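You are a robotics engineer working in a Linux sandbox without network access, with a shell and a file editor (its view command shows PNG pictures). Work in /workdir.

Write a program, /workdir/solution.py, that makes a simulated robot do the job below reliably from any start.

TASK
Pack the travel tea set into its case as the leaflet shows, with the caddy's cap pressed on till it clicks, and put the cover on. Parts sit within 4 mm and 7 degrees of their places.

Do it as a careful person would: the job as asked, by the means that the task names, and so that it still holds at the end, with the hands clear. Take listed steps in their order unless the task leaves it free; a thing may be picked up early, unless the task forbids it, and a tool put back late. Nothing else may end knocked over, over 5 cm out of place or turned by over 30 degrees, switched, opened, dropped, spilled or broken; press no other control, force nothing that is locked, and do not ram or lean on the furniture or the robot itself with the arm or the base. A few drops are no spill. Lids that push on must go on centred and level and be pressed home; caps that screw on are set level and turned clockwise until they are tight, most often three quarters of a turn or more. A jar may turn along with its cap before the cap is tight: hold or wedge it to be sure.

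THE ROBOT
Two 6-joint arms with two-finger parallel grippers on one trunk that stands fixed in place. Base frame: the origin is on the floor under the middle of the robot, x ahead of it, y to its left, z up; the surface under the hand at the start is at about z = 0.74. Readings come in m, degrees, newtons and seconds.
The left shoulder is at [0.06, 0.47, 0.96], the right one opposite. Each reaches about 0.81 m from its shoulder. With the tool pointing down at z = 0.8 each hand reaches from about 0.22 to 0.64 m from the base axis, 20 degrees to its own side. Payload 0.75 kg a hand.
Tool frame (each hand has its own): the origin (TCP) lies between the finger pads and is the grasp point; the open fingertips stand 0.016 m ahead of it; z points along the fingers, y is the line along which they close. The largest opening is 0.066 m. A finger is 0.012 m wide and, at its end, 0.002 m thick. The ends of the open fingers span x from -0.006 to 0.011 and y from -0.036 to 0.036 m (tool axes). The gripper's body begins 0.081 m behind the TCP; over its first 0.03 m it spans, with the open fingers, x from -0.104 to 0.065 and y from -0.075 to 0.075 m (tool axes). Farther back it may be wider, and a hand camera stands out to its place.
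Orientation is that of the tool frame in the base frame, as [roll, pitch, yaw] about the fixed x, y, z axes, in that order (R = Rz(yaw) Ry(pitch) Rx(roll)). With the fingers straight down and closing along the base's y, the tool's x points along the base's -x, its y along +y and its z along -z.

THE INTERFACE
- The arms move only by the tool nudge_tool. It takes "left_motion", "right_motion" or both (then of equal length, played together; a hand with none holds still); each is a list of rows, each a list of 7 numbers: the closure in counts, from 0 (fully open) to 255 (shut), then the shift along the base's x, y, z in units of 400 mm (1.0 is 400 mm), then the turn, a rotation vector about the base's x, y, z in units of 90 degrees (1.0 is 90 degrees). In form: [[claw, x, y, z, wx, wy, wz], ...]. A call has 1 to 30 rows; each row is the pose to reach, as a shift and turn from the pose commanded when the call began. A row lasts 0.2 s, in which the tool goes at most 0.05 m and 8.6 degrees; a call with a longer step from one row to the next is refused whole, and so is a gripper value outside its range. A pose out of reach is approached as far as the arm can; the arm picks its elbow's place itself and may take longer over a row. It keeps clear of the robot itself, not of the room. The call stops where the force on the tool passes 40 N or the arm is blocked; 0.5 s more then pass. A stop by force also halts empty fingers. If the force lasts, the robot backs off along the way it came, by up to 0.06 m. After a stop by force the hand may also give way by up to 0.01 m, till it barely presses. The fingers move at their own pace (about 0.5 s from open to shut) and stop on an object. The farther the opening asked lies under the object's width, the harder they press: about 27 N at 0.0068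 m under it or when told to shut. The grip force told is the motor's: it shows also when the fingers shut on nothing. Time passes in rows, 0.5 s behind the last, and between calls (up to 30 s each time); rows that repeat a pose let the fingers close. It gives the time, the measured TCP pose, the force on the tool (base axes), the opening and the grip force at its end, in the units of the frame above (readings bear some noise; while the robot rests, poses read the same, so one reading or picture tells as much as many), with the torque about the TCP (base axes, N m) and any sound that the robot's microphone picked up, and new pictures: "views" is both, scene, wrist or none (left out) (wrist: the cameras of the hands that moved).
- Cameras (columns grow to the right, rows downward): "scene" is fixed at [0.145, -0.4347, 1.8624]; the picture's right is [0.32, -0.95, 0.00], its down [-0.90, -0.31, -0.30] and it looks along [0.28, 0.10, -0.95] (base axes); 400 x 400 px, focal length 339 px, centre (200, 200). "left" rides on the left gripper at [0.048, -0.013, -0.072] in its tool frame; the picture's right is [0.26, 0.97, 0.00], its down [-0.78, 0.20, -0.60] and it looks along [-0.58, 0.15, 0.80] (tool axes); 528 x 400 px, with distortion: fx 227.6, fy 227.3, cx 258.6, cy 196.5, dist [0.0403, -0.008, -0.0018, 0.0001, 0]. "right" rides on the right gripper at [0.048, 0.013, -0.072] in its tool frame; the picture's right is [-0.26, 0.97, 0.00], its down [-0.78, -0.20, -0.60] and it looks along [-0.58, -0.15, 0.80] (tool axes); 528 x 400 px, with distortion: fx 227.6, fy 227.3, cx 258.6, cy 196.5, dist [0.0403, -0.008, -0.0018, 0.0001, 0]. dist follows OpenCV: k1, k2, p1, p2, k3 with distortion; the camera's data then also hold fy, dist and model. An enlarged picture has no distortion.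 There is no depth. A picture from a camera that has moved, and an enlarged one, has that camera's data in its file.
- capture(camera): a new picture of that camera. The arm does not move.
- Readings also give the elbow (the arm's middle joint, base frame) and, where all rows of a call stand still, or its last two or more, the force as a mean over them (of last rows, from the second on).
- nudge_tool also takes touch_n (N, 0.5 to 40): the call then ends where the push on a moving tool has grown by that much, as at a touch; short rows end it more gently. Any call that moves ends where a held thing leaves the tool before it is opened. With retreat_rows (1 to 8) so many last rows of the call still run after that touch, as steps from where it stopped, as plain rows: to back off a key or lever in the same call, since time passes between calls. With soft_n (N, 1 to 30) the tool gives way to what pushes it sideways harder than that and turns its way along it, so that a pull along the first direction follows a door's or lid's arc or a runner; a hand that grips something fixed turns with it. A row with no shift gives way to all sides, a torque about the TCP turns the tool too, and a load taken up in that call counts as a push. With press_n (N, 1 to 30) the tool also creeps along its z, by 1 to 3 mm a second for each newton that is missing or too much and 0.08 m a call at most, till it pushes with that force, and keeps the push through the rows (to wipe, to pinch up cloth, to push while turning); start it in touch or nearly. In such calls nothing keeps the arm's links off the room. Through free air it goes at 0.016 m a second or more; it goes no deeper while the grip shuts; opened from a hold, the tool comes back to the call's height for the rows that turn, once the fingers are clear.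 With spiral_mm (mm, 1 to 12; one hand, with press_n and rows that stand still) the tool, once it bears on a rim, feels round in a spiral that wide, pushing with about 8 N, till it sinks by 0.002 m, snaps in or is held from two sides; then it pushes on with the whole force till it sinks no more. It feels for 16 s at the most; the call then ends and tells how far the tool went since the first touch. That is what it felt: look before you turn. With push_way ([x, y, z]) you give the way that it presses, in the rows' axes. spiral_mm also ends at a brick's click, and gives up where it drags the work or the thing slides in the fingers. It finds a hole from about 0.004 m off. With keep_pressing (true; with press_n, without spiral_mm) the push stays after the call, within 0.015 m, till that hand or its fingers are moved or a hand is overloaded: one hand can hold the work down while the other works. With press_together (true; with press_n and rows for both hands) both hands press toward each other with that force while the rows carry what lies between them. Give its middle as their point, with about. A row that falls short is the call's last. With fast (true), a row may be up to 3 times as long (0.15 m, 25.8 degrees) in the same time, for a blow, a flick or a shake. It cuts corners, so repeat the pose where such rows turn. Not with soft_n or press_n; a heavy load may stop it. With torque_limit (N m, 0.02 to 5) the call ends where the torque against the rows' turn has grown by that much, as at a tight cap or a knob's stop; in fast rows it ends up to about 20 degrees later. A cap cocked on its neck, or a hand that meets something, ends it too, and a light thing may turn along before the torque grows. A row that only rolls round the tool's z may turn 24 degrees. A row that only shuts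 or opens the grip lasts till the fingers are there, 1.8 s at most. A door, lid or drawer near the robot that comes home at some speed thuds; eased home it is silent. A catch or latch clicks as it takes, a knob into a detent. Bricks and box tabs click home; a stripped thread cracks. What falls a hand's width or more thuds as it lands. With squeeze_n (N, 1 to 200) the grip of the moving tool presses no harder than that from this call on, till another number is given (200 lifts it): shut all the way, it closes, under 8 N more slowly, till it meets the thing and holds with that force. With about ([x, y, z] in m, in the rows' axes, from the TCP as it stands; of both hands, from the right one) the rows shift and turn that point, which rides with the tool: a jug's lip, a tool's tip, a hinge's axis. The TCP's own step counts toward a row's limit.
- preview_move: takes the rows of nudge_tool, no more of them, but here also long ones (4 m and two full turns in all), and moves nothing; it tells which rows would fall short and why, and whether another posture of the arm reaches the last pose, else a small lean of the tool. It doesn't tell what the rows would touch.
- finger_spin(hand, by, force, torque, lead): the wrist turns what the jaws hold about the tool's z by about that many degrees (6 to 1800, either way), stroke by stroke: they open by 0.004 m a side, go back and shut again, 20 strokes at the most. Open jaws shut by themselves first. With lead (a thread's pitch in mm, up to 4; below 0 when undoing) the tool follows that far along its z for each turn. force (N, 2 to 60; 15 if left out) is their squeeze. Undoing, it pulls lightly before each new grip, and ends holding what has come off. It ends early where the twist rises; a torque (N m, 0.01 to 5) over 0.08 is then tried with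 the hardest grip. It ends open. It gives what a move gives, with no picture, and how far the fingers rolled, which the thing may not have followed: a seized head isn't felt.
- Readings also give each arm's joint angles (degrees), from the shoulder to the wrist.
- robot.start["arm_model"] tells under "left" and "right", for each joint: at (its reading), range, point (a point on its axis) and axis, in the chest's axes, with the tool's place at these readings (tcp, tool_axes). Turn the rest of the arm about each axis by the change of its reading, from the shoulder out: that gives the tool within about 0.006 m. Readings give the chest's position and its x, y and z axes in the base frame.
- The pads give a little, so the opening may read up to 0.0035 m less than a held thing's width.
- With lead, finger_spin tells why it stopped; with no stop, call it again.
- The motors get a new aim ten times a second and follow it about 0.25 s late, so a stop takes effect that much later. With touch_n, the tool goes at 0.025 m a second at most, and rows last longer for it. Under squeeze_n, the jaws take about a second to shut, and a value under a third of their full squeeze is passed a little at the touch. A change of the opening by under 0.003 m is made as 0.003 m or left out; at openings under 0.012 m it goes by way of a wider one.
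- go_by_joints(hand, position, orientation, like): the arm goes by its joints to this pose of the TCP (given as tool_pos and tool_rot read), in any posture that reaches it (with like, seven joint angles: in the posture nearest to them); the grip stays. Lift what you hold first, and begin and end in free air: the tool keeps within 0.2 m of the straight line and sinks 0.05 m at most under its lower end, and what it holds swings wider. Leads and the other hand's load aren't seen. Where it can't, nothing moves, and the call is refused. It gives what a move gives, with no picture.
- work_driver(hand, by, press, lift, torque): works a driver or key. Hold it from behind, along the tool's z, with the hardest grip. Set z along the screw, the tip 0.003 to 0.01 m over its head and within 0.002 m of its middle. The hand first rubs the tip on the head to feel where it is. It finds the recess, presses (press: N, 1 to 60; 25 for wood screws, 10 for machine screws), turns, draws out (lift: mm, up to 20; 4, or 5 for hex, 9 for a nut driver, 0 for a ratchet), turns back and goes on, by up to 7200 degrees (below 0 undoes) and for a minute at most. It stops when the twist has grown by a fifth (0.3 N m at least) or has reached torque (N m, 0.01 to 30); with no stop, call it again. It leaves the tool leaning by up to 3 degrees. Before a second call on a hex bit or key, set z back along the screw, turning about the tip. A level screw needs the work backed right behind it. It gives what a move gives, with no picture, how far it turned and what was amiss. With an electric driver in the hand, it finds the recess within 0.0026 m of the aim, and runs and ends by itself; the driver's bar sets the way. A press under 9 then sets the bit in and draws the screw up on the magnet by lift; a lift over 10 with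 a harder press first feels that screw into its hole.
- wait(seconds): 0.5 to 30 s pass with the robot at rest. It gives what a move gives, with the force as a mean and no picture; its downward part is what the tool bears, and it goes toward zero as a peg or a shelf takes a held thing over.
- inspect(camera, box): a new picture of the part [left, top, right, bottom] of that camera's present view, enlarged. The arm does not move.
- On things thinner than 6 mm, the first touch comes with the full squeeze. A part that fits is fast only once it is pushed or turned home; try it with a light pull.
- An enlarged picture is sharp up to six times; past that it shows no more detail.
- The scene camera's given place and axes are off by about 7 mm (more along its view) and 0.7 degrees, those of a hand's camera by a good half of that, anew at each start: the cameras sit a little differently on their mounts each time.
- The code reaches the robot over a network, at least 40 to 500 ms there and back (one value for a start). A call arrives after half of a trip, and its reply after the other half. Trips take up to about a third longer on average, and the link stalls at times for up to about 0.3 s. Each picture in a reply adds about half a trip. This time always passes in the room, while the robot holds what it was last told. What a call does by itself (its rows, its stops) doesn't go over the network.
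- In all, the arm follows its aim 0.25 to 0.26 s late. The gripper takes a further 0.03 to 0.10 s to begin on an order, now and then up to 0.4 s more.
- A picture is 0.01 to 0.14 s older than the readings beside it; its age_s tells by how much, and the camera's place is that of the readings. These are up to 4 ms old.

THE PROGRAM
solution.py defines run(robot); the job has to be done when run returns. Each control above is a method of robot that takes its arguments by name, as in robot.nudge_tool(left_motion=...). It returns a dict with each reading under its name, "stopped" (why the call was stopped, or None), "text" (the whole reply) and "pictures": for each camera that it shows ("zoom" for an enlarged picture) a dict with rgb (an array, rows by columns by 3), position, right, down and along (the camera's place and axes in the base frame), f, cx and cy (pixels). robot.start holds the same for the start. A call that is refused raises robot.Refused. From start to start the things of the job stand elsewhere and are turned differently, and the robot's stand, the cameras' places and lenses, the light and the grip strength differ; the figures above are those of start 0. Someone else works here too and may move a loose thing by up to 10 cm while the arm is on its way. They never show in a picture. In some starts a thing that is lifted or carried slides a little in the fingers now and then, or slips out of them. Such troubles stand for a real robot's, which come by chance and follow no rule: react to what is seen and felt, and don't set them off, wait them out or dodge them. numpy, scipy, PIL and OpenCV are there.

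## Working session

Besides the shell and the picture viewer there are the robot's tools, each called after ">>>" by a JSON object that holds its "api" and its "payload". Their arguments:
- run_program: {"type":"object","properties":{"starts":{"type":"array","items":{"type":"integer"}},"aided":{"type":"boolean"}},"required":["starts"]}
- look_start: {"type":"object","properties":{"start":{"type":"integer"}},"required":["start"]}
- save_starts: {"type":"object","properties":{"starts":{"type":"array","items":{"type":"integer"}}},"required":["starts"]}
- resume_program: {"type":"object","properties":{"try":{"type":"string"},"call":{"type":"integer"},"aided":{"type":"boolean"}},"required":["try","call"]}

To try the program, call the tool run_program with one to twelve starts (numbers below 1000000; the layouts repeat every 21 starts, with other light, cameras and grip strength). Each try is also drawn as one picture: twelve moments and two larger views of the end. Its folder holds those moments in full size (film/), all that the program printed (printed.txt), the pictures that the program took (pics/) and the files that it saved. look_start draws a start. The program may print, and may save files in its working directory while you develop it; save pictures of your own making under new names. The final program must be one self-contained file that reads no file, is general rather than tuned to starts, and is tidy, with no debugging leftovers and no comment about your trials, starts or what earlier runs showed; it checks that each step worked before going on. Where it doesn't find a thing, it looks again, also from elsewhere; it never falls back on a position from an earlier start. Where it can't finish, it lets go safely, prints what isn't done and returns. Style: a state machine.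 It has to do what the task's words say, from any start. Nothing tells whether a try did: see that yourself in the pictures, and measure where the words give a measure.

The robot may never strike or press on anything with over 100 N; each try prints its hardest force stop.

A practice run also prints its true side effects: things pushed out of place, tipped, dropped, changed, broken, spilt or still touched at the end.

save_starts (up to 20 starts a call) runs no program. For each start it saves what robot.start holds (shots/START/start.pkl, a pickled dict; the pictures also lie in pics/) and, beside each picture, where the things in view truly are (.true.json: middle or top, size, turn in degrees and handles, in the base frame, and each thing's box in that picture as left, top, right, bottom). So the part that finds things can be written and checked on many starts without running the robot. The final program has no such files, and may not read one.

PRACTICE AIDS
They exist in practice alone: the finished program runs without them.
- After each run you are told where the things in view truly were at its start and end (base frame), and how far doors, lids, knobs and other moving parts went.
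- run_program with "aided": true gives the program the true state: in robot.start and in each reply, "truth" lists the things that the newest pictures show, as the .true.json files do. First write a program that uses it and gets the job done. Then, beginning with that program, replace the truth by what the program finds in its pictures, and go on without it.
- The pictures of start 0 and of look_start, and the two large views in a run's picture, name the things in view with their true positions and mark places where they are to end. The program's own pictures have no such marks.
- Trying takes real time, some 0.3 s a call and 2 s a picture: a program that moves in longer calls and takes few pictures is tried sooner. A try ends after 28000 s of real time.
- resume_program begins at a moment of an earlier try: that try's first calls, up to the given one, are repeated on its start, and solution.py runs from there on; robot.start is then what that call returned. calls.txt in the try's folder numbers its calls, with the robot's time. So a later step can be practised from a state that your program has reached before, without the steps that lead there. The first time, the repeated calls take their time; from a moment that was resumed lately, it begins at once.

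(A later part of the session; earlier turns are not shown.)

```bash
cd /workdir && cat src/e_arm.py src/g_plan.py
```

```text
# ---------------------------------------------------------------- moving an arm

OPEN = 0.066
FRICTION = np.array([0.33, 0.66, 0.43, 0.1, 0.08, 0.3]) * DEG
SAG = np.array([2.75, 1.5, 3.0]) * DEG
SCATTER = spread(0.5, 0.12)


class Blocked(Exception):
    """An arm cannot go where it is meant to."""


class Arm:
    """One arm. It rests off its aim by a pose offset, by its sag, and by a friction band against
    each joint's last motion. A Kalman filter learns the three, and every row makes up for them."""

    def __init__(self, robot, hand):
        self.robot, self.hand, self.reply = robot, hand, robot.start
        start = robot.start
        shoulder = start["chest position"] + np.array(start["arm_model"][hand]["point"][1]) @ start["chest axes"]
        self.given_base = self.base = pose(None, shoulder)
        self.side = 1 if hand == "left" else -1
        self.given_mount = inv(self.reading) @ camera_pose(start["pictures"][hand])
        self.mount, self.offset, self.play = self.given_mount, np.zeros(6), np.zeros(6)
        self.claw, self.heard, self.shunned = 0.0, "", []
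        self._restart(sagged=True)

    @property
    def reading(self):
        rotation = Rotation.from_euler("xyz", self.reply[self.hand + "_tool_rot"], degrees=True)
        return pose(rotation.as_matrix(), self.reply[self.hand + "_tool_pos"])

    @property
    def q(self):
        return joints(self.given_base, self.reading)

    @property
    def tool(self):
        """Where the tool truly is."""
        return chain(self.base, self.q + self.offset + self.play)[0]

    @property
    def width(self):
        return self.reply[self.hand + "_grip_width"]

    @property
    def push(self):
        """The force with which the tool presses down, friction included."""
        return self.reply[self.hand + "_contact_force"][2]

    def solve(self, T):
        """True joint angles for true tool poses, and whether the arm can take them with ease."""
        q = joints(self.base, T)
        return q, np.all((np.minimum(q, q - self.offset) > JOINT_LOW) & (q - self.offset < JOINT_HIGH), axis=-1)

    def drawn_in(self, T, margin=4 * MM):
        """Tool poses eased into reach: set steeper where the wrist would be nearly straight,
        and drawn toward the shoulder till they leave a margin."""
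        waist, _, _, roll, pitch, _ = np.moveaxis(joints(self.base, T), -1, 0)
        steeper = 0.6 * np.maximum(19 * DEG - pitch * np.sign(np.cos(roll) + 0.5), 0)
        T = pose(turn(2, waist) @ turn(1, steeper) @ turn(2, -waist) @ T[..., :3, :3], T[..., :3, 3])
        wrist = T[..., :3, 3] - HAND_LENGTH * T[..., :3, 2] - self.base[:3, 3]
        excess = norm(wrist[..., :2], axis=-1) - np.sqrt(np.maximum((REACH - margin) ** 2 - wrist[..., 2] ** 2, 0))
        return shifted(T, -np.maximum(excess, 0)[..., None] * unit(wrist * [1, 1, 0]))

    def _restart(self, sagged):
        """Begin the filter anew, with the aim taken from the readings."""
        self.lag = np.r_[np.zeros(6), FRICTION, SAG]
        self.lag_doubt = np.diag(np.r_[spread(3, 1.0), 0.2 * FRICTION + 0.02 * DEG, 0.3 * SAG] ** 2)
        self.aim = self.q - sagged * self._slopes(self.q, np.zeros(6))[0] @ self.lag

    def _slopes(self, q, way):
        """How the joints' lag depends on the filter's state, and on a change of the tool's pose."""
        T, axes, points = chain(self.given_base, np.maximum(q, JOINT_LOW - JOINT_SLACK))
        by_pose = inv(twists(axes, points, T))
        lever = np.cross(axes, T[:3, 3] - 0.12 * T[:3, 2] - points)[:, 2]
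        sag = -lever[:, None] * np.eye(4)[[3, 0, 1, 2, 2, 3], :3]
        return np.c_[by_pose[:, :3] @ T[:3, :3].T, by_pose[:, 3:], -np.diag(way), sag], by_pose

    def _send(self, aims):
        """Play joint aims as rows."""
        targets, last = [], chain(self.given_base, self.aim)[0]
        for T in chain(self.given_base, aims)[0]:
            step = log6(inv(last) @ T)
            targets += list(between(last, T, int(max(norm(step[:3]) / 0.048, norm(step[3:]) / (8.2 * DEG))) + 1))
            last = T
        for batch in np.array_split(np.array(targets), (len(targets) + 20) // 21):
            base = chain(self.given_base, self.aim)[0]
            rotvec = Rotation.from_matrix(batch[:, :3, :3] @ base[:3, :3].T).as_rotvec(degrees=True)
            rows = np.c_[np.full(len(batch), self.claw), (batch[:, :3, 3] - base[:3, 3]) / 0.4, rotvec / 90]
            self.reply = self.robot.nudge_tool(**{self.hand + "_motion": rows.tolist()})
            self.aim = joints(self.given_base, batch[-1])
            self.heard += str(self.reply.get("heard", ""))
            if self.reply["stopped"] or "out of reach" in self.reply["text"]:
                self._restart(sagged=not self.reply["stopped"])
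                raise Blocked(self.reply["stopped"] or "out of reach")

    def _learn(self, H, by_pose, lag):
        """Correct the filter by the lag measured at some joints. A wild reading counts for less."""
        error = lag - H @ self.lag
        doubt = H @ self.lag_doubt @ H.T + by_pose * SCATTER ** 2 @ by_pose.T + (0.04 * DEG) ** 2 * np.eye(len(H))
        gain = self.lag_doubt @ H.T @ inv(doubt) / max(1.0, np.sqrt(error @ inv(doubt) @ error / 40))
        self.lag = self.lag + gain @ error
        self.lag_doubt -= gain @ H @ self.lag_doubt

    def follow(self, path, learn=np.inf):
        """Go through true joint angles, one row each. An end that is too high by learn or more
        is put down to a contact, and does not teach the filter."""
        path = np.asarray(path) - self.offset - self.play
        if (path < np.minimum(JOINT_LOW - JOINT_SLACK, self.q - DEG)).any() or (path > JOINT_HIGH + JOINT_SLACK).any():
            raise Blocked("out of reach")
        here, way, aims, before = self.q, np.zeros(6), [], self.reading
        for q in path:
            moves = np.abs(q - here) > 0.05 * DEG
            way, here = np.where(moves, np.sign(q - here), way), np.where(moves, q, here)
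            slopes, by_pose = self._slopes(here, way)
            aims.append(here - slopes @ self.lag)
        wanted, aimed = chain(self.given_base, np.array([path, aims]))[0][..., :3, 3]
        if norm(aimed - wanted, axis=1).max() > 0.06:
            self._restart(sagged=True)
            raise Blocked("the arm lags too far")
        self._send(np.array(aims + aims[-1:] * 2))
        travel = min(norm(log6(inv(before) @ self.reading) * [1, 1, 1, 0.2, 0.2, 0.2]), 0.3)
        self.lag_doubt[:6, :6] += np.diag(spread(0.1 + 3 * travel, 0.02 + 0.6 * travel) ** 2)
        if way.any() and max(self.reading[2, 3] - wanted[-1, 2], 0) < learn:
            self._learn(slopes[way != 0], by_pose[way != 0], (self.q - self.aim)[way != 0])

    def straight(self, T, step=0.012, learn=np.inf):
        """Go along a straight line to a true tool pose."""
        way = log6(inv(self.tool) @ T)
        count = int(max(norm(way[:3]) / step, norm(way[3:]) / (5 * DEG))) + 1
        self.follow(self.solve(between(self.tool, T, count))[0], learn)

    def settle(self, T, within, learn=np.inf):
        """Go to a true tool pose, and try again while it is missed. Returns the last miss."""
        for _ in range(4):
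            self.straight(T, 0.008, learn)
            miss = log6(inv(self.tool) @ T)
            if (self.tool - T)[2, 3] >= learn or norm(miss[:3] * [1, 1, 0.5]) < within and norm(miss[3:]) < 0.8 * DEG:
                break
        return norm(miss[:3])

    def grip(self, width):
        """Open the fingers to a width, or shut them (width 0)."""
        self.claw = float(np.clip(255 * (1 - width / OPEN), 0, 255))
        self._send(np.array([self.aim] * 2))

    def look(self):
        reply = self.robot.capture(camera=self.hand)
        self.heard += str(reply.get("heard", ""))
        return Shot(self, reply["pictures"][self.hand])


# ---------------------------------------------------------------- planning grips and ways

# Height of the grip on the thing, how far the fingertips reach past it, width there, opening to go in.
HOLDS = {name: np.array(values) * MM for name, values in {
    "scoop": (12.5, 4.5, 22, 42), "pot": (33, 9, 59.5, 66), "pitcher": (45, 11, 52.5, 66), "caddy": (41, 10, 45, 62),
    "cap": (10, 6, 46, 62), "infuser": (33.5, 4.5, 54, 66), "lid": (21, 4.5, 14, 34), "cover": (112.5, 10, 16, 44),
    **{name: (29, 7, 46.3, 63) for name in PARTS if "cup" in name}}.items()}
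TRANSIT, BACK_OFF, LET_GO = 0.826, 0.075, 0.012
RELAY = 3.0


@functools.cache
def grips(name, fallen):
    """Tool poses, in a thing's frame, that hold it across its y axis, and what each costs.
    Tall things are best held low down. The dear grips hold a thing high up and by the very
    fingertips, which reaches farther, or lean to a side.
    The scoop is held off its middle, so that the camera sees both its ends."""
    shape, (height, depth) = SHAPES[name], HOLDS[name][:2]
    tilts = (0, 9, 18, 26, 33, 40, 46, 52, -9, -18, -26, -33, -40)
    table = [(tilt, side, height, depth, abs(side) / 8)
             for side in (range(-48, 49, 8) if name == "scoop" else [0]) for tilt in tilts]
    if name in ("pot", "pitcher", "caddy"):
        table += [(tilt, 0, max(height - 9 * MM, depth + 21 * MM), depth, -0.8) for tilt in tilts[:6]]
    if shape.round:
        top = max(height, min(shape.height - 8 * MM, height + 5 * MM))
        table += [(tilt, side, top, reach * MM, 18 - 2.5 * reach + abs(side) / 2) for tilt in (43, 46, 49, 52, 55)
                  for side in (0, -8, 8, -13, 13) for reach in (6.5, 4.5, 2.5) if not side or tilt > 50 and reach > 4]
    if fallen:
        table += [(way * tilt, 0, height if tilt < 100 else 0.4 * shape.height, min(depth, 7 * MM), 0.0)
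                  for tilt in (75, 90, 110, 128, 142) for way in (-1, 1)]
    tilt, side, height, depth, cost = np.array(table).T
    R = turn(0, side * DEG) @ turn(1, np.pi - tilt * DEG)
    place = height[:, None] * UP - PAD_X * MM * R[..., 0] - (TIP * MM - depth)[:, None] * R[..., 2]
    return pose(R, place - [0.016 * (name == "scoop"), 0, 0]), cost


def equivalents(name, T, arm):
    """The poses in which a thing looks the same as at T."""
    if not SHAPES[name].round:
        return T @ pose(yaws(180))
    x, y, _ = T[2, :3] if lean(T) > 30 * DEG else (T - arm.base)[:3, 3] * [1, 1, 0] @ T[:3, :3]
    return T @ pose(turn(2, np.arctan2(y, x)) @ yaws(6))


def skin(x, y, z, step):
    """Points on the faces of a box."""
    axes = [np.linspace(*span, int(np.ceil((span[1] - span[0]) / step)) + 1) for span in (x, y, z)]
    return [p for p in itertools.product(*axes) if any(v in span for v, span in zip(p, (x, y, z)))]


STAND = Body("stand", Shape([box((-300, 180), (-620, 620), (0, 828))]), np.eye(4))
HAND = np.array(skin((-22, 22), (-76, 76), (-104, -79), 19) + skin((22, 66), (-28, 28), (-110, -72), 19)
                + skin((-114, -22), (-28, 28), (-136, -88), 20) + skin((-35, 35), (-30, 30), (-230, -100), 35)) * MM


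def hand_cloud(width):
    """Points on the hand at an opening, each with the room that it needs."""
    z = np.array([TIP, 12, 7, 0, -8, -18, -32, -47, -60])
    half, outer = np.interp(-z, [-TIP, 47], [5.1, 27]), np.interp(-z, [-TIP, 21, 47], [2.5, 17.5, 26])
    points = [np.c_[PAD_X + s * half, side * (width / MM / 2 + y), z] * MM
              for side in (-1, 1) for s in (-1, 0, 1) for y in ((TIP - z) * 0.09, outer)]
    flanges = [(PAD_X + s * x, side * (width / MM / 2 + y), z) for side in (-1, 1) for s in (-1, 1) for y in (28, 37) for x, z in FLANGE]
    body = np.r_[HAND, np.array(flanges) * MM]
    return np.r_[np.c_[np.concatenate(points), np.tile(1 + (TIP - z) / 20, len(points)) * MM],
                 np.c_[body, np.full(len(body), 5 * MM)]]


def load_cloud(shape, grip):
    """Points on a held thing, each with the room that it needs."""
    points = shape.points[::max(1, len(shape.points) // 60)]
    if not shape.round:
        points = np.r_[points, rectangle(*shape.corners[-1, :2] / MM, 0, 20)[:, :3]]
    return np.c_[apply(inv(grip), points), np.full(len(points), 0.12 * shape.radius)]


def clearance(poses, cloud, bodies, floor=TABLE, most=0.02):
    """For each tool pose, the least room that a cloud has to spare, up to a limit."""
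    P = apply(np.float32(poses), np.float32(cloud[:, :3]))
    room = np.minimum(P[..., 2] - floor, most + cloud[:, 3])
    for body in (STAND, *bodies):
        corners = apply(body.T, body.shape.corners)
        low, high = corners.min(0) - most - 6 * MM, corners.max(0) + most + 6 * MM
        near = np.nonzero((P[..., 2] < high[2]) & (P[..., 1] < high[1]) & (P[..., 1] > low[1])
                          & (P[..., 0] < high[0]) & (P[..., 0] > low[0]))
        room[near] = np.minimum(room[near], body.gap(P[near]))
    return (room - cloud[:, 3]).min(-1)


def backed(T, by):
    return shifted(T, -by * T[..., :3, 2])


def raised(T, cloud):
    """Tool poses lifted, where need be, till a cloud clears everything that stands on the table."""
    lowest = (apply(T, cloud[:, :3])[..., 2] - cloud[:, 3]).min(-1)
    return shifted(T, np.maximum(TRANSIT - lowest, 0)[..., None] * UP)


def strain(arm, T):
    """How awkward tool poses are for an arm (infinite where it cannot take them).
    Poses like one that has failed count as awkward too."""
    q, possible = arm.solve(T)
    _, shoulder, elbow, roll, pitch, spin = np.moveaxis(q / DEG, -1, 0)
    cost = ((np.maximum(shoulder - 68, 0) / 3) ** 2 + (np.maximum(42 - elbow, 0) / 12) ** 2
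            + (np.maximum(np.abs(pitch - 58) - 32, 0) / 8) ** 2 + (roll / 65) ** 4 + (spin / 125) ** 4)
    for failed in arm.shunned:
        cost += 2 * np.exp(-np.square((T - failed) / [0.5, 0.5, 0.5, 0.04]).sum((-2, -1)))
    return np.where(possible, cost, np.inf)


def stances(arm, name, T, bodies, opening, holds, prices=0.0):
    """For each of some grips, the best tool pose on a thing that is at a pose, and its cost."""
    poses = equivalents(name, T, arm)
    tools = poses[:, None] @ holds
    lift = max(TRANSIT - apply(poses[0], SHAPES[name].points)[:, 2].min(), 0.02) * UP
    away = arm.drawn_in(np.stack([shifted(tools, lift), backed(tools, BACK_OFF)]))
    cost = (strain(arm, tools) + 0.3 * strain(arm, away).sum(0) + 0.5 * prices
            + ((np.pi - lean(tools)) / (32 * DEG)) ** 2 + (tools[..., 2, 1] / 0.25) ** 2)
    cloud, tried = hand_cloud(opening), np.zeros(cost.shape, bool)
    front = cloud[:, 2] > -0.03
    for _ in range(len(poses)):
        best = cost.argmin(0), np.arange(cost.shape[1])
        fresh = tuple(index[~tried[best] & np.isfinite(cost[best])] for index in best)
        if not len(fresh[0]):
            break
        T = tools[fresh]
        way = np.stack([backed(T, by) for by in (0.025, 0.05, BACK_OFF)] + [shifted(T, share * lift) for share in (0.4, 1)])
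        tips, rest = (clearance(np.r_[T[None], arm.drawn_in(way)], cloud[part], bodies) for part in (front, ~front))
        room, spare = np.minimum(tips, rest).min(0), np.r_[tips[1:], rest].min(0)
        cost[fresh] += np.where((tips.min(0) > -0.3 * MM) & (room > -2.5 * MM), 2 * (1 - spare / 0.02) ** 4 + np.exp(-room / MM), np.inf)
        tried[fresh] = True
    best = cost.argmin(0), np.arange(cost.shape[1])
    return cost[best], tools[best]


@dataclasses.dataclass
class Leg:
    """One arm's way to take a thing from its origin to a goal (None for its seat) with one grip."""
    cost: float
    name: str
    arm: Arm
    grip: np.ndarray
    origin: np.ndarray
    take: np.ndarray
    goal: np.ndarray
    leave: np.ndarray


def free_spots(scene, name):
    """Poses on flat, open ground between the arms where a part could be set down, with their costs, best first."""
    shape, bodies = SHAPES[name], scene.others("board")
    spots = lattice(((0.31, 0.6), (-0.3, 0.3)), 0.015, TABLE, yaws(360 if shape.round else 30, (0, 180)))
    foot = apply(spots, shape.patches[-1][0] * [1, 1, 0])
    level = scene.level(foot)
    spots[:, 2, 3] = level[:, 0]
    room = np.min([body.gap(foot + 0.012 * UP).min(1) for body in bodies], axis=0)
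    far = np.hypot(spots[:, 0, 3] - 0.06, np.abs(spots[:, 1, 3]) + 0.47)
    costs = np.maximum(far - 0.55, 0) / 0.04 + np.maximum(0.05 - room, 0) / 0.02
    costs[(np.ptp(level, axis=1) > 0) | (room < 0.012) | (foot[..., 0].min(1) < 0.275)] = np.inf
    while np.isfinite(costs.min()):
        spot = spots[costs.argmin()]
        yield spot, costs.min()
        costs[(norm(spots[:, :2, 3] - spot[:2, 3], axis=1) < 0.04) & (np.abs(spots[:, :3, 0] @ spot[:3, 0]) > 0.95)] = np.inf


def plan(scene, arms, name, aside=False):
    """The next leg toward a thing's seat: straight there, or to a free spot from where it goes better.
    To set a part aside is to take it to any free spot. A scoop that lies rolled over
    is laid down there half righted, and rolls the rest of the way. A round part that has fallen
    and cannot be stood up from where it lies is first laid down the better way round."""
    bodies, origin, (_, _, width, opening) = scene.others(name), scene.bodies[name].T, HOLDS[name]
    shape, rolled = SHAPES[name], name == "scoop" and 25 * DEG < lean(origin) < 70 * DEG
    rest = toppled(shape, turn(0, np.arcsin(origin[2, 1]) / 2))[0] if rolled else np.eye(4)
    fallen = bool(shape.round and lean(origin) > 50 * DEG)

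    def table(T, opening=opening):
        return {arm: stances(arm, name, T, bodies, opening, *grips(name, fallen)) for arm in arms}

    def best(sources, targets, goal, onward=0.0):
        arm = min(arms, key=lambda arm: (sources[arm][0] + targets[arm][0]).min())
        costs = sources[arm][0] + targets[arm][0]
        k = costs.argmin()
        return Leg(costs[k] + onward, name, arm, grips(name, fallen)[0][k], origin, sources[arm][1][k], goal, targets[arm][1][k])

    sources = table(origin)
    targets = None if aside else table(scene.seat(name), min(width + LET_GO, OPEN))
    legs = [] if aside else [best(sources, targets, None)]
    for count, (spot, cost) in enumerate(itertools.islice(free_spots(scene, name), 30) if name in PARTS else ()):
        least = min((leg.cost for leg in legs), default=np.inf)
        if least < RELAY + cost + 0.5 or (count > 5 and least < 15):
            break
        there = table(spot)
        onward = RELAY + 0.3 * cost + (0 if aside else best(there, targets, None).cost)
        legs.append(best(sources, table(spot @ rest) if rolled else there, spot @ rest, onward))
        if fallen and count < 4 and min(least, legs[-1].cost) > 10:
            for goal in spot @ pose(yaws(45)) @ toppled(shape, turn(0, min(lean(origin), 90 * DEG)))[0]:
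                lying = table(goal)
                legs.append(best(sources, lying, goal, onward + RELAY + min(best(lying, there, spot).cost, 25)))
    return min((leg for leg in legs if np.isfinite(leg.cost)), key=lambda leg: leg.cost, default=None)


def diverted(scene, leg, grip, aside):
    """A leg with a new end that suits the present grip: the seat, else a free spot, else its origin."""
    name = leg.name
    spots = free_spots(scene, name) if name in PARTS and "case" not in scene.lost else ()
    goals = [] if aside else [leg.goal]
    for goal in itertools.chain(goals, (spot for spot, _ in itertools.islice(spots, 30)), [leg.origin]):
        cost, tool = stances(leg.arm, name, scene.seat(name) if goal is None else goal, scene.others(name),
                             min(HOLDS[name][2] + LET_GO, OPEN), grip[None])
        if cost[0] < 15:
            return dataclasses.replace(leg, grip=grip, goal=goal, leave=tool[0])
    lowest = [apply(T, SHAPES[name].points)[:, 2].min() for T in (leg.origin, leg.take @ inv(grip))]
    leave = shifted(leg.take, (lowest[0] - lowest[1]) * UP)
    return dataclasses.replace(leg, grip=grip, goal=leave @ inv(grip), leave=leave)


def outlooks(arm, point, bodies):
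    """Tool poses from which an arm's camera sees a point from up to three sides, and their cost."""
    radial, tilts = np.arctan2(*(point - arm.base[:3, 3])[1::-1]), np.arange(-10, 51, 10) * DEG
    R = pointing(radial + np.array([[-55], [0], [55]]) * DEG, tilts)
    T = raised(pose(R, point - R @ [-0.06, 0.0, 0.165]), hand_cloud(OPEN))
    costs = strain(arm, T) + (tilts / (40 * DEG)) ** 2
    costs[clearance(T, hand_cloud(OPEN), bodies) < 0.015] = np.inf
    return [row[cost.argmin()] for row, cost in zip(T, costs) if cost.min() < 20], np.minimum(costs.min(1), 20).sum()


def route(arm, goal, cloud, bodies):
    """Joint angles for a way to a tool pose: direct where that is clear, else higher and nearer the shoulder."""
    start, best = arm.tool, (-np.inf, None)
    for rise, pull in ((0, 0), (0.03, 0), (0.03, 0.04), (0.07, 0.06), (0.1, 0.12), (0.12, 0.18)):
        vias = [shifted(T, rise * UP - pull * unit((T - arm.base)[:3, 3] * [1, 1, 0])) for T in (start, goal) if rise]
        q, possible = arm.solve(np.array([start] + vias + [goal]))
        if not possible[1:].all():
            continue
        marks = np.r_[0, np.cumsum(np.abs(np.diff(q, axis=0) / [1, 1, 1.5, 2, 2, 2]).max(1) + 1e-6)]
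        count = int(marks[-1] / (3.5 * DEG)) + 3
        at = marks[-1] * (0.5 - 0.5 * np.cos(np.pi * np.arange(count + 1) / count))
        path = np.stack([np.interp(at, marks, angles) for angles in q.T], 1)
        tools, _, points = chain(arm.base, path)
        room = clearance(tools, cloud, bodies, TRANSIT - 0.025, 0.03)
        forearm = points[:, 2:3] + np.linspace(0, 1, 7)[:, None] * (points[:, 3:4] - points[:, 2:3])
        room = np.min([room] + [body.gap(forearm).min(1) - 0.035 for body in bodies if body.name == "leaflet"], axis=0)
        needed = np.min([room[k] - 2 * MM + 0.2 * norm(tools[:, :3, 3] - tools[k, :3, 3], axis=1) for k in (0, -1)], axis=0)
        best = max(best, ((room - np.minimum(needed, 0.015)).min(), path[1:]), key=lambda entry: entry[0])
        if best[0] >= 0:
            break
    if best[0] < -0.012:
        raise Blocked("no free way")
    return best[1]
```

```bash
cd /workdir && cat src/h_job.py; cat tools/t1.py; cat tools/ed.py; cat tools/lg.py
```

```text
# ---------------------------------------------------------------- the job

# Hand poses for a look at the whole worktop: x, y, z, azimuth and tilt of the fingers.
VIEWPOINTS = {
    "left": [(0.33, 0.25, 1.03, 0, -10), (0.44, 0.26, 1.00, -20, -20), (0.52, 0.30, 0.97, -10, 5),
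             (0.44, 0.24, 0.99, 55, -5), (0.40, 0.13, 0.99, -5, -15), (0.32, 0.05, 1.02, -10, -10),
             (0.50, 0.12, 0.96, -38, 12), (0.35, 0.09, 1.00, -52, -10), (0.44, 0.22, 0.98, -115, -5)],
    "right": [(0.46, -0.58, 1.03, -20, -15), (0.34, -0.54, 1.07, 0, -10), (0.43, -0.28, 1.01, -50, -5),
              (0.33, -0.22, 1.03, 0, -10), (0.42, -0.23, 1.00, 30, -20), (0.34, -0.09, 1.00, 52, -10),
              (0.48, -0.12, 0.96, 40, 12), (0.43, -0.25, 0.98, 115, -5)]}
STEPS = [["scoop"], [name for name in PARTS if "cup" in name], ["pot", "pitcher", "caddy"], ["cap"], ["infuser"], ["lid"], ["cover"]]


class Job:
    """The state machine: each state is a method that returns the next state, or None at the end."""

    def __init__(self, robot):
        self.arms, self.refused = [Arm(robot, hand) for hand in HANDS], robot.Refused
        self.scene, self.tries, self.done = Scene(self.arms), collections.Counter(), []
        self.arm, self.name, self.leg = self.arms[0], None, None
        # While a thing is held: the tool's pose in its frame as last seen, and as when it last lay firm.
        self.grip = self.grasped = None

    def run(self):
        state = self.survey
        while state:
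            state = self.step(state)
        left = [name for name in SEATS if name not in self.done]
        print("Not done: " + ", ".join(left) if left else "The set is packed and covered.")

    def step(self, state):
        try:
            return state()
        except (Blocked, self.refused):
            self.tries["blocked"] += 1
            return self.recover if self.tries["blocked"] < 15 else self.finish if self.tries["blocked"] < 18 else None

    # -------- the thing in hand

    @property
    def body(self):
        return self.scene.bodies[self.name]

    @property
    def parent(self):
        """What the thing is about to be set on, unless that is a free spot."""
        return SEATS[self.name][0] if self.leg.goal is None else None

    @property
    def depth(self):
        """How far the thing has to go in."""
        return SEATS[self.name][2] * MM if self.parent else 0.0

    def holding(self):
        return self.arm.width > 6 * MM

    def slid(self):
        """Whether the grip is no longer the one that the leg was planned for."""
        change = log6(inv(self.leg.grip) @ self.grip)
        return norm(change[:3]) > 7 * MM or norm(change[3:]) > 6 * DEG

    def rest(self):
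        """The pose in which the thing is to be left."""
        planned = self.leg.leave @ inv(self.leg.grip)
        if not self.parent:
            return planned
        seat = self.scene.seat(self.name)
        if self.body.shape.round:
            return pose(levelled(planned)[:3, :3], seat[:3, 3])
        return max(equivalents(self.name, seat, self.arm), key=lambda T: T[:3, 0] @ planned[:3, 0])

    def aim(self, height):
        """The tool pose that holds the thing at a height over its place."""
        return shifted(self.rest(), height * UP) @ self.grip

    def gap(self):
        """How far the highest point of the thing's foot is from being down."""
        return foot(self.body.shape, inv(self.rest()) @ self.arm.tool @ inv(self.grip))

    # -------- moving and looking

    def cloud(self):
        """Points on the working hand and on what it holds."""
        cloud = hand_cloud(self.arm.width)
        return cloud if self.grip is None else np.r_[cloud, load_cloud(self.body.shape, self.grip)]

    def lift(self):
        """Take the working hand up till it clears all that stands on the table."""
        T = raised(self.arm.tool, self.cloud())
        if T[2, 3] > self.arm.tool[2, 3] + 3 * MM:
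            self.arm.follow(self.arm.solve(self.arm.drawn_in(between(self.arm.tool, T, 9)))[0])

    def travel(self, T):
        """Take the working hand over everything to a tool pose, or to above it."""
        self.lift()
        cloud, bodies = self.cloud(), self.scene.others(None if self.grip is None else self.name)
        self.arm.follow(route(self.arm, self.arm.drawn_in(raised(T, cloud), 11 * MM), cloud, bodies))

    def park(self, arm):
        self.arm, side = arm, arm.side
        T = pose(pointing(side * 45 * DEG), arm.given_base[:3, 3] + [0.21, side * 0.21, 0.08])
        if norm((arm.tool - T)[:3, 3]) > 0.06:
            self.travel(T)

    def use(self, arm, opening):
        """Get the other arm out of an arm's way, and open this one's fingers."""
        self.park(self.arms[1 - self.arms.index(arm)])
        self.arm = arm
        if abs(arm.width - opening) > 2 * MM:
            self.lift()
            arm.grip(opening)

    def tour(self, count):
        """Take both hands to their viewpoints in turn, a little differently each time."""
        aside = (count + 1) % 3 - 1
        for arm in self.arms:
            self.use(arm, OPEN)
            for x, y, z, azimuth, tilt in VIEWPOINTS[arm.hand]:
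                self.travel(pose(pointing((azimuth + 12 * aside) * DEG, tilt * DEG), (x, y + 0.03 * aside, z)))
                yield arm

    def look(self, focus=None):
        """Update the scene and the grip from a new shot. Returns the shot and the fits made in it."""
        shot, scene = self.arm.look(), self.scene
        shot.mask_fingers()
        if self.grip is None:
            return shot, scene.observe(shot, None, focus)
        fit, slid = in_hand(shot, self.name, self.grasped, scene.others(self.name) if self.name in PARTS else ())
        fits = {self.name: fit} if fit.support > 0.6 else {}
        self.grip = inv(fit.T) @ shot.tool if fits else self.grip
        self.grasped = self.grip if slid else self.grasped
        scene.put(self.name, shot.tool @ inv(self.grip))
        fits.update(scene.observe(shot, self.name, focus))
        shot.mask(self.body.shape, shot.tool @ inv(self.grip))
        return shot, fits

    def confirm(self, name):
        """Look at a thing; if it does not show where it should, look for it round about. Returns
        whether it is still within a few millimetres and degrees of where it was taken to be."""
        before = self.scene.bodies[name].T
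        shot, fits = self.look(name)
        if name not in fits:
            self.scene.find([shot], [name], around(before[:3, 3], 0.13))
        change = self.scene.bodies[name].T - before
        turned = change[:3, 2] if SHAPES[name].round else change[:3, :3] * 0.7
        return name not in self.scene.lost and norm(change[:3, 3]) < 0.012 and norm(turned) < 8 * DEG

    def push(self, T):
        """Press down at a tool pose, harder and harder till the cap snaps home, and ease off."""
        for depth in np.arange(3, 31, 3) * MM:
            if "snap" in self.arm.heard or self.arm.push > 26:
                break
            self.arm.follow(self.arm.solve(shifted(T, -depth * UP)[None])[0], learn=0)
        self.arm.straight(self.arm.tool, learn=0)

    # -------- states

    def survey(self):
        """Find everything from all viewpoints."""
        self.scene = Scene(self.arms)
        self.scene.survey([arm.look() for arm in self.tour(self.tries["survey"])])
        self.tries["survey"] += 1
        return self.select if "case" in self.scene.bodies else self.survey if self.tries["survey"] < 3 else self.finish

    def select(self):
        """Choose the next thing in the leaflet's order, and how to take it."""
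        scene, tries = self.scene, self.tries
        step = next(filter(None, ([name for name in step if name not in self.done] for step in STEPS)), [])
        for name in ("case", *SEATS) if step else ():
            if name in scene.lost and tries["search", name] < (6 if name in ("case", *step) else 2):
                self.name = name
                return self.search
        ready = [name for name in step if name not in scene.lost and tries[name] < 14]
        if not ready or "case" in scene.lost:
            return self.finish
        for name in ready:
            if scene.seated(name, tries[name]):
                self.name = name
                return self.accept
        self.leg = plan(scene, self.arms, self.name) if self.name in ready else None
        self.leg = self.leg or min(filter(None, (plan(scene, self.arms, name) for name in ready)),
                                   key=lambda leg: leg.cost, default=None)
        self.name = self.leg.name if self.leg else ready[0]
        tries[self.name] += 1
        if not self.leg:
            return self.make_room
        bare = norm((self.body.T - scene.seat(self.name))[:2, 3]) > 0.03
        return self.preview if bare and (self.parent in PARTS or self.name == "cover") else self.approach

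    def make_room(self):
        """No grip will do: look at the thing afresh, and the next time move a neighbour away."""
        scene, places = self.scene, np.array([self.body.middle, self.scene.seat(self.name)[:3, 3]])
        self.tries["room"] += 1
        if self.tries["room"] % 2:
            scene.lost.add(self.name)
            return self.select
        apart = {body.name: norm(places - body.middle, axis=1).min()
                 for body in scene.others(self.name, *scene.packed) if body.name in PARTS}
        near = sorted((name for name in apart if apart[name] < 0.15), key=apart.get)
        self.leg = next(filter(None, (plan(scene, self.arms, name, aside=True) for name in near)), None)
        self.name = self.leg.name if self.leg else self.name
        return self.approach if self.leg else self.select

    def search(self):
        """Look for a lost thing round where it was, and every other time from all viewpoints."""
        scene, name, shots = self.scene, self.name, []
        self.tries["search", name] += 1
        if name in scene.bodies and self.tries["search", name] % 2:
            point = self.body.middle * [1, 1, 0] + (TABLE + 0.02) * UP
            options = {arm: outlooks(arm, point, scene.others()) for arm in self.arms}
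            self.use(min(options, key=lambda arm: options[arm][1]), OPEN)
            for T in options[self.arm][0]:
                self.travel(T)
                shots.append(self.look()[0])
            area = around(point, 0.16)
        else:
            shots = [self.look()[0] for _ in self.tour(self.tries["search", name] // 2)]
            area = AREAS.get(name, WORKTOP)
        scene.find(shots, scene.lost.intersection(PARTS) if name in PARTS else [name], area)
        if name not in scene.lost:
            self.tries["search", name] += self.tries["search", name] % 2
        return self.select

    def preview(self):
        """Look at a seat that the thing will hide, from where the hand will be."""
        self.use(self.leg.arm, OPEN)
        self.travel(shifted(self.leg.leave, (self.depth + 0.02) * UP))
        if not self.confirm("case"):
            return self.select
        if self.parent != "case":
            self.look(self.parent)
        return self.approach

    def approach(self):
        """Bring the open fingers round the thing, looking at it on the way."""
        leg, arm, (_, depth, _, opening) = self.leg, self.leg.arm, HOLDS[self.name]
        hold = inv(leg.origin) @ leg.take

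        def take():
            if not self.body.shape.round:
                return self.body.T @ hold
            swing = Rotation.from_rotvec(np.cross(leg.origin[:3, 2], self.body.T[:3, 2])).as_matrix()
            return pose(swing @ leg.origin[:3, :3], self.body.T[:3, 3]) @ hold

        self.use(arm, opening)
        self.travel(backed(take(), BACK_OFF))
        for by in (BACK_OFF, 0.03):
            arm.straight(arm.drawn_in(backed(take(), by)))
            if not self.confirm(self.name):
                return self.select
        leg.take, leg.origin = take(), self.body.T
        arm.settle(backed(leg.take, depth + 0.01), 1.2 * MM)
        return self.grasp if arm.settle(leg.take, 1.8 * MM, learn=4.5 * MM) < 4.5 * MM else self.withdraw

    def grasp(self):
        grip = pinched(self.name, self.leg.grip @ inv(self.leg.take) @ self.arm.tool)
        self.arm.grip(0.0)
        if not self.holding() or not -12 * MM < self.arm.width - HOLDS[self.name][2] < 3.5 * MM:
            self.arm.grip(HOLDS[self.name][3])
            return self.withdraw
        self.grip = self.grasped = grip
        return self.carry

    def withdraw(self):
        """Back off from a grasp that did not come about."""
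        self.arm.shunned.append(self.leg.take)
        self.arm.straight(self.arm.drawn_in(backed(self.arm.tool, BACK_OFF)), learn=0)
        self.confirm(self.name)
        return self.select

    def carry(self):
        """Lift the thing, see how it lies in the fingers, and take it over its place."""
        self.lift()
        self.look()
        if self.slid():
            self.leg = diverted(self.scene, self.leg, self.grip, aside=False)
        self.travel(self.aim(0.0))
        return self.line_up if self.holding() else self.recover

    def line_up(self):
        """Bring the thing down to just over its place by eye."""
        arm, scene, before = self.arm, self.scene, self.scene.bodies["case"].T
        for height in (22 * MM, 7 * MM, None) if self.parent else (12 * MM, None):
            shot, fits = self.look("case" if self.parent else None)
            if self.parent and "case" in scene.strays:
                scene.find([shot], ["case"], around(before[:3, 3], 0.13))
            if self.parent and ("case" in scene.lost or self.name not in fits):
                return self.retry
            if self.slid() or norm((scene.bodies["case"].T - before)[:3, 3]) > 0.012:
                self.leg = diverted(scene, self.leg, self.grip, aside=False)
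                return self.carry
            if height:
                arm.straight(arm.drawn_in(self.aim(self.depth + height)))
        return self.insert if self.parent else self.set_down

    def set_down(self):
        """Lower the thing onto a free spot till it stands."""
        for height in (6 * MM, -1.5 * MM):
            self.arm.straight(self.aim(height), 0.004, learn=0)
            if self.arm.tool[2, 3] > self.aim(height)[2, 3] + 4 * MM:
                break
        return self.release

    def insert(self):
        """Lower the thing into its seat. Where it meets a rim, circle on that to find the way in."""
        arm, depth = self.arm, self.depth
        arm.heard = ""
        arm.settle(self.aim(depth + 3.5 * MM), 0.9 * MM)
        for radius in (0.0, 1.7, 3.2):
            entry = self.aim(max(depth - 7 * MM, -2 * MM))
            if radius:
                arm.follow(arm.solve(pose(None, circle(radius, 0, 14)[:, :3]) @ entry)[0], learn=0)
            arm.straight(entry, 0.004, learn=0)
            if self.gap() < depth - 3 * MM:
                arm.straight(self.aim(-2 * MM), 0.004, learn=0)
                self.look()
                if -8 * MM < self.gap() < max(2.8 * MM, 0.35 * depth):
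                    if self.name == "cap":
                        self.push(self.aim(0.0))
                    elif self.name in NESTED and norm((arm.tool - self.aim(0.0))[:2, 3]) > 1.1 * MM:
                        arm.settle(self.aim(0.8 * MM), 0.9 * MM, learn=2.5 * MM)
                    return self.release
        return self.release if "snap" in arm.heard else self.retry

    def retry(self):
        """The thing has not gone in: try again, and every third time set it aside for a new grip."""
        self.tries["retry", self.name] += 1
        if self.tries["retry", self.name] % 3 == 0 or "case" in self.scene.lost:
            self.leg = diverted(self.scene, self.leg, self.grip, aside=True)
        return self.carry

    def release(self):
        arm = self.arm
        self.scene.put(self.name, arm.tool @ inv(self.grip))
        if not self.parent:
            self.scene.enter(self.name, self.scene.flat(self.name, self.body.T) if self.name == "scoop" else self.body.T)
        self.scene.lost.add(self.name)
        arm.straight(arm.tool, learn=0)
        self.grip = None
        arm.grip(min(HOLDS[self.name][2] + LET_GO, OPEN))
        arm.straight(arm.drawn_in(backed(arm.tool, 0.05)), 0.008, learn=0)
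        return self.check

    def check(self):
        """See where the thing has come to rest."""
        self.scene.lost.discard(self.name)
        self.confirm(self.name)
        if self.name == "cap" and "snap" in self.arm.heard:
            self.scene.put(self.name, self.scene.seat(self.name))
        return self.select

    def accept(self):
        """A thing sits where it belongs. The cap also has to have snapped home."""
        if self.name == "cap" and not any("snap" in arm.heard for arm in self.arms) and self.tries["press"] < 2:
            return self.press
        self.scene.pack(self.name)
        self.done.append(self.name)
        return self.select

    def press(self):
        """Push the cap home with the shut fingertips."""
        arm, R = self.leg.arm, self.leg.leave[:3, :3]
        corner = np.array([PAD_X - 5.1 * np.clip(R[2, 0] / 0.1, -1, 1), 0.0, TIP]) * MM
        touch = pose(R, apply(self.body.T, self.body.shape.height * UP) - R @ corner)
        self.tries["press"] += 1
        self.use(arm, 0.0)
        self.travel(shifted(touch, 0.02 * UP))
        arm.settle(shifted(touch, 5 * MM * UP), 1.2 * MM)
        self.push(touch)
        arm.straight(arm.drawn_in(shifted(touch, 0.04 * UP)), learn=0)
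        arm.grip(OPEN)
        return self.check

    def recover(self):
        """After a stop: rise, and go on with what is in the hand, or look for what has left it."""
        if self.leg:
            self.leg.arm.shunned.append(self.leg.take if self.grip is None else self.leg.leave)
        if self.grip is not None:
            self.arm.grip(0.0)
            if not self.holding():
                self.scene.put(self.name, self.arm.tool @ inv(self.grip))
                self.scene.lost.add(self.name)
                self.grip = None
        self.lift()
        if self.grip is not None:
            return self.retry
        return self.select if "case" in self.scene.bodies else self.survey

    def finish(self):
        """Put back whatever is still held, and take both hands clear."""
        if self.grip is not None:
            self.travel(self.leg.take)
            self.arm.straight(self.leg.take, 0.006, learn=0)
            self.grip = None
            self.arm.grip(OPEN)
        for arm in sorted(self.arms, key=lambda arm: arm is not self.arm):
            self.park(arm)


def run(robot):
    Job(robot).run()


from lg import *
# replay the searches of some runs offline:  t1.py RUNPREFIX [name]
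def searches(R):
    ks=sorted((k[1],k[2]) for k in R.snaps if k[0]=='state'); looks=sorted(k[1] for k in R.snaps if k[0]=='look')
    for i,n in ks:
        if n!='search': continue
        end=min([j for j,_ in ks if j>i],default=len(R.log)); ls=[l for l in looks if i<l<=end]
        if ls: yield i,ls
def true_at(R,i,name):
    for j in list(range(i,min(i+60,len(R.log))))+list(range(i,0,-1)):
        if j>i and R.log[j]['tag'] in('grasp','carry'): continue
        if j>i and any(R.log[k]['tag']=='grasp' for k in range(i,j)): continue
        ts=[t for t in R.truth(j) or [] if NAMES.get(t['name'])==name] if R.log[j]['name']=='capture' else []
        if ts: return ts[0]
def setup(R,i,ls):
    job=R.look(ls[-1])[0]; shots=[]
    for l in ls:
        arm=job.arms[HANDS.index(R.log[l]['args']['camera'])]; p=R.picture(l); s=Shot(arm,p); s.rgb=p['rgb']; s.mask_fingers(); shots.append(s)
    j0=R.state(i,'search'); name=job.name
    area=around(j0.body.middle,.16) if len(ls)<5 else AREAS.get(name,WORKTOP)
    return job,shots,name,area
if __name__=='__main__':
  for d in sorted(glob.glob('/workdir/runs/%s*'%sys.argv[1])):
    R=Run(os.path.basename(d)+'/' [:0]); R.__init__(os.path.basename(d)); seen=set()
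    for i,ls in searches(R):
        job,shots,name,area=setup(R,i,ls); t=true_at(R,i,name)
        if t is None or (len(sys.argv)>2 and name not in sys.argv[2:]): continue
        key=(name,tuple(np.round(t['centre'],2)),len(ls)<5)
        if key in seen: continue
        seen.add(key); t0=time.time(); S=job.scene; S.find(shots,[name],area); b=S.bodies[name]
        inside=all(area[k][0]<t['centre'][k]<area[k][1] for k in (0,1))
        print(os.path.basename(d),i,name,len(ls),'shots','true',t['centre'],t['tilt'],'' if inside else '(outside)','->','LOST' if name in S.lost else '%s tilt %.0f %s'%(((b.middle-t['centre'])/MM).round(0),lean(b.T)/DEG,'' if norm(b.middle-t['centre'])<.012 and abs(lean(b.T)/DEG-t['tilt'])<15 else 'WRONG'),'%.0fs'%(time.time()-t0),flush=True)
import os
def sub(f,a,b):
    f=f if f.startswith('/') else '/workdir/'+f if os.path.exists('/workdir/'+f) else '/workdir/src/'+f+'.py'
    s=open(f).read(); assert s.count(a)>=1,(f,a); open(f,'w').write(s.replace(a,b))
import sys,pickle,glob,io,json,os; from dev import *
def rundir(run): return f'/workdir/runs/{run}' if os.path.isdir(f'/workdir/runs/{run}') else sorted(glob.glob(f'/workdir/runs/{run}*'))[0]
def load(run): return pickle.load(open(rundir(run)+'/log.pkl','rb'))
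def thaw(data):
    class U(pickle.Unpickler):
        def find_class(s,m,n): return Exception if n=='Refused' else super().find_class(m,n)
        def persistent_load(s,k):
            a,b=k.split(':'); return SHAPES.get(b) if a=='shape' else getattr(sol,b) if a=='class' else None
    j=U(io.BytesIO(data)).load(); S=j.scene
    if S.packed: S.shapes=dict(SHAPES); S.shapes['case']=S.bodies['case'].shape=filled(S.packed)
    return j
class Run:
    def __init__(s,run):
        s.dir=rundir(run); s.log,s.snaps=load(run)
        fs=sorted(glob.glob(s.dir+'/pics/*.png'),key=lambda f:int(os.path.basename(f).split('_')[0]))
        fs=[f for f in fs if not os.path.basename(f).startswith('000')]
        s.files=dict(zip([i for i,e in enumerate(s.log) if e['name']=='capture'],fs))
    def picture(s,i):
        p=dict(list(s.log[i]['out']['pictures'].values())[0]); p['rgb']=cv2.imread(s.files[i])[...,::-1].copy(); return p
    def look(s,i):
        "job before look i, its focus, and the (masked) shot"
        focus,data=s.snaps['look',i]; job=thaw(data); p=s.picture(i); shot=Shot(job.arm,p); shot.rgb=p['rgb']; shot.play=job.arm.play.copy(); shot.mask_fingers()
        return job,focus,shot
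    def state(s,i,name=None): return thaw(next(v for k,v in s.snaps.items() if k[0]=='state' and k[1]==i and name in (None,k[2])))
    def truth(s,i): return s.log[i]['out'].get('truth')
def crop(shot,bodies,box=None,S=2.0,others=()):
    im=cv2.resize(shot.rgb,None,fx=S,fy=S,interpolation=cv2.INTER_CUBIC); im=np.uint8(255*(im/255.)**.8)
    for k,b in enumerate(bodies):
        for u in shot.edges(b.shape,b.T,others)[0]: cv2.circle(im,tuple(int(x) for x in np.round((u+.5)*S-.5)),1,[(255,0,255),(0,255,255),(0,255,0)][k%3],-1)
    return im if box is None else im[int(box[1]*S):int(box[3]*S),int(box[0]*S):int(box[2]*S)]
if __name__=='__main__':
    log,snaps=load(sys.argv[1]); a,b=int(sys.argv[2]),int(sys.argv[3])
    for i in range(a,min(b+1,len(log))):
        e=log[i]; o=e['out']
        if e['name']!='nudge_tool': print(i,e['name'],e['tag']); continue
        h='left' if 'left_motion' in e['args'] else 'right'; r=np.array(e['args'][h+'_motion'])
        print(i,e['tag'][:8],h[0],len(r),'d',(r[-1,1:4]*400).round(0),(r[-1,4:]*90).round(0),'p',(np.array(o[h+'_tool_pos'])*1e3).round(1),'q',np.array(o[h+'_joint angles'])[[0,1,3,4,5,6]].round(0),'f',np.array(o[h+'_contact_force']).round(0),'w%.1f'%(o[h+'_grip_width']*1e3),'STOP' if o['stopped'] else '',o.get('heard',''))
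```

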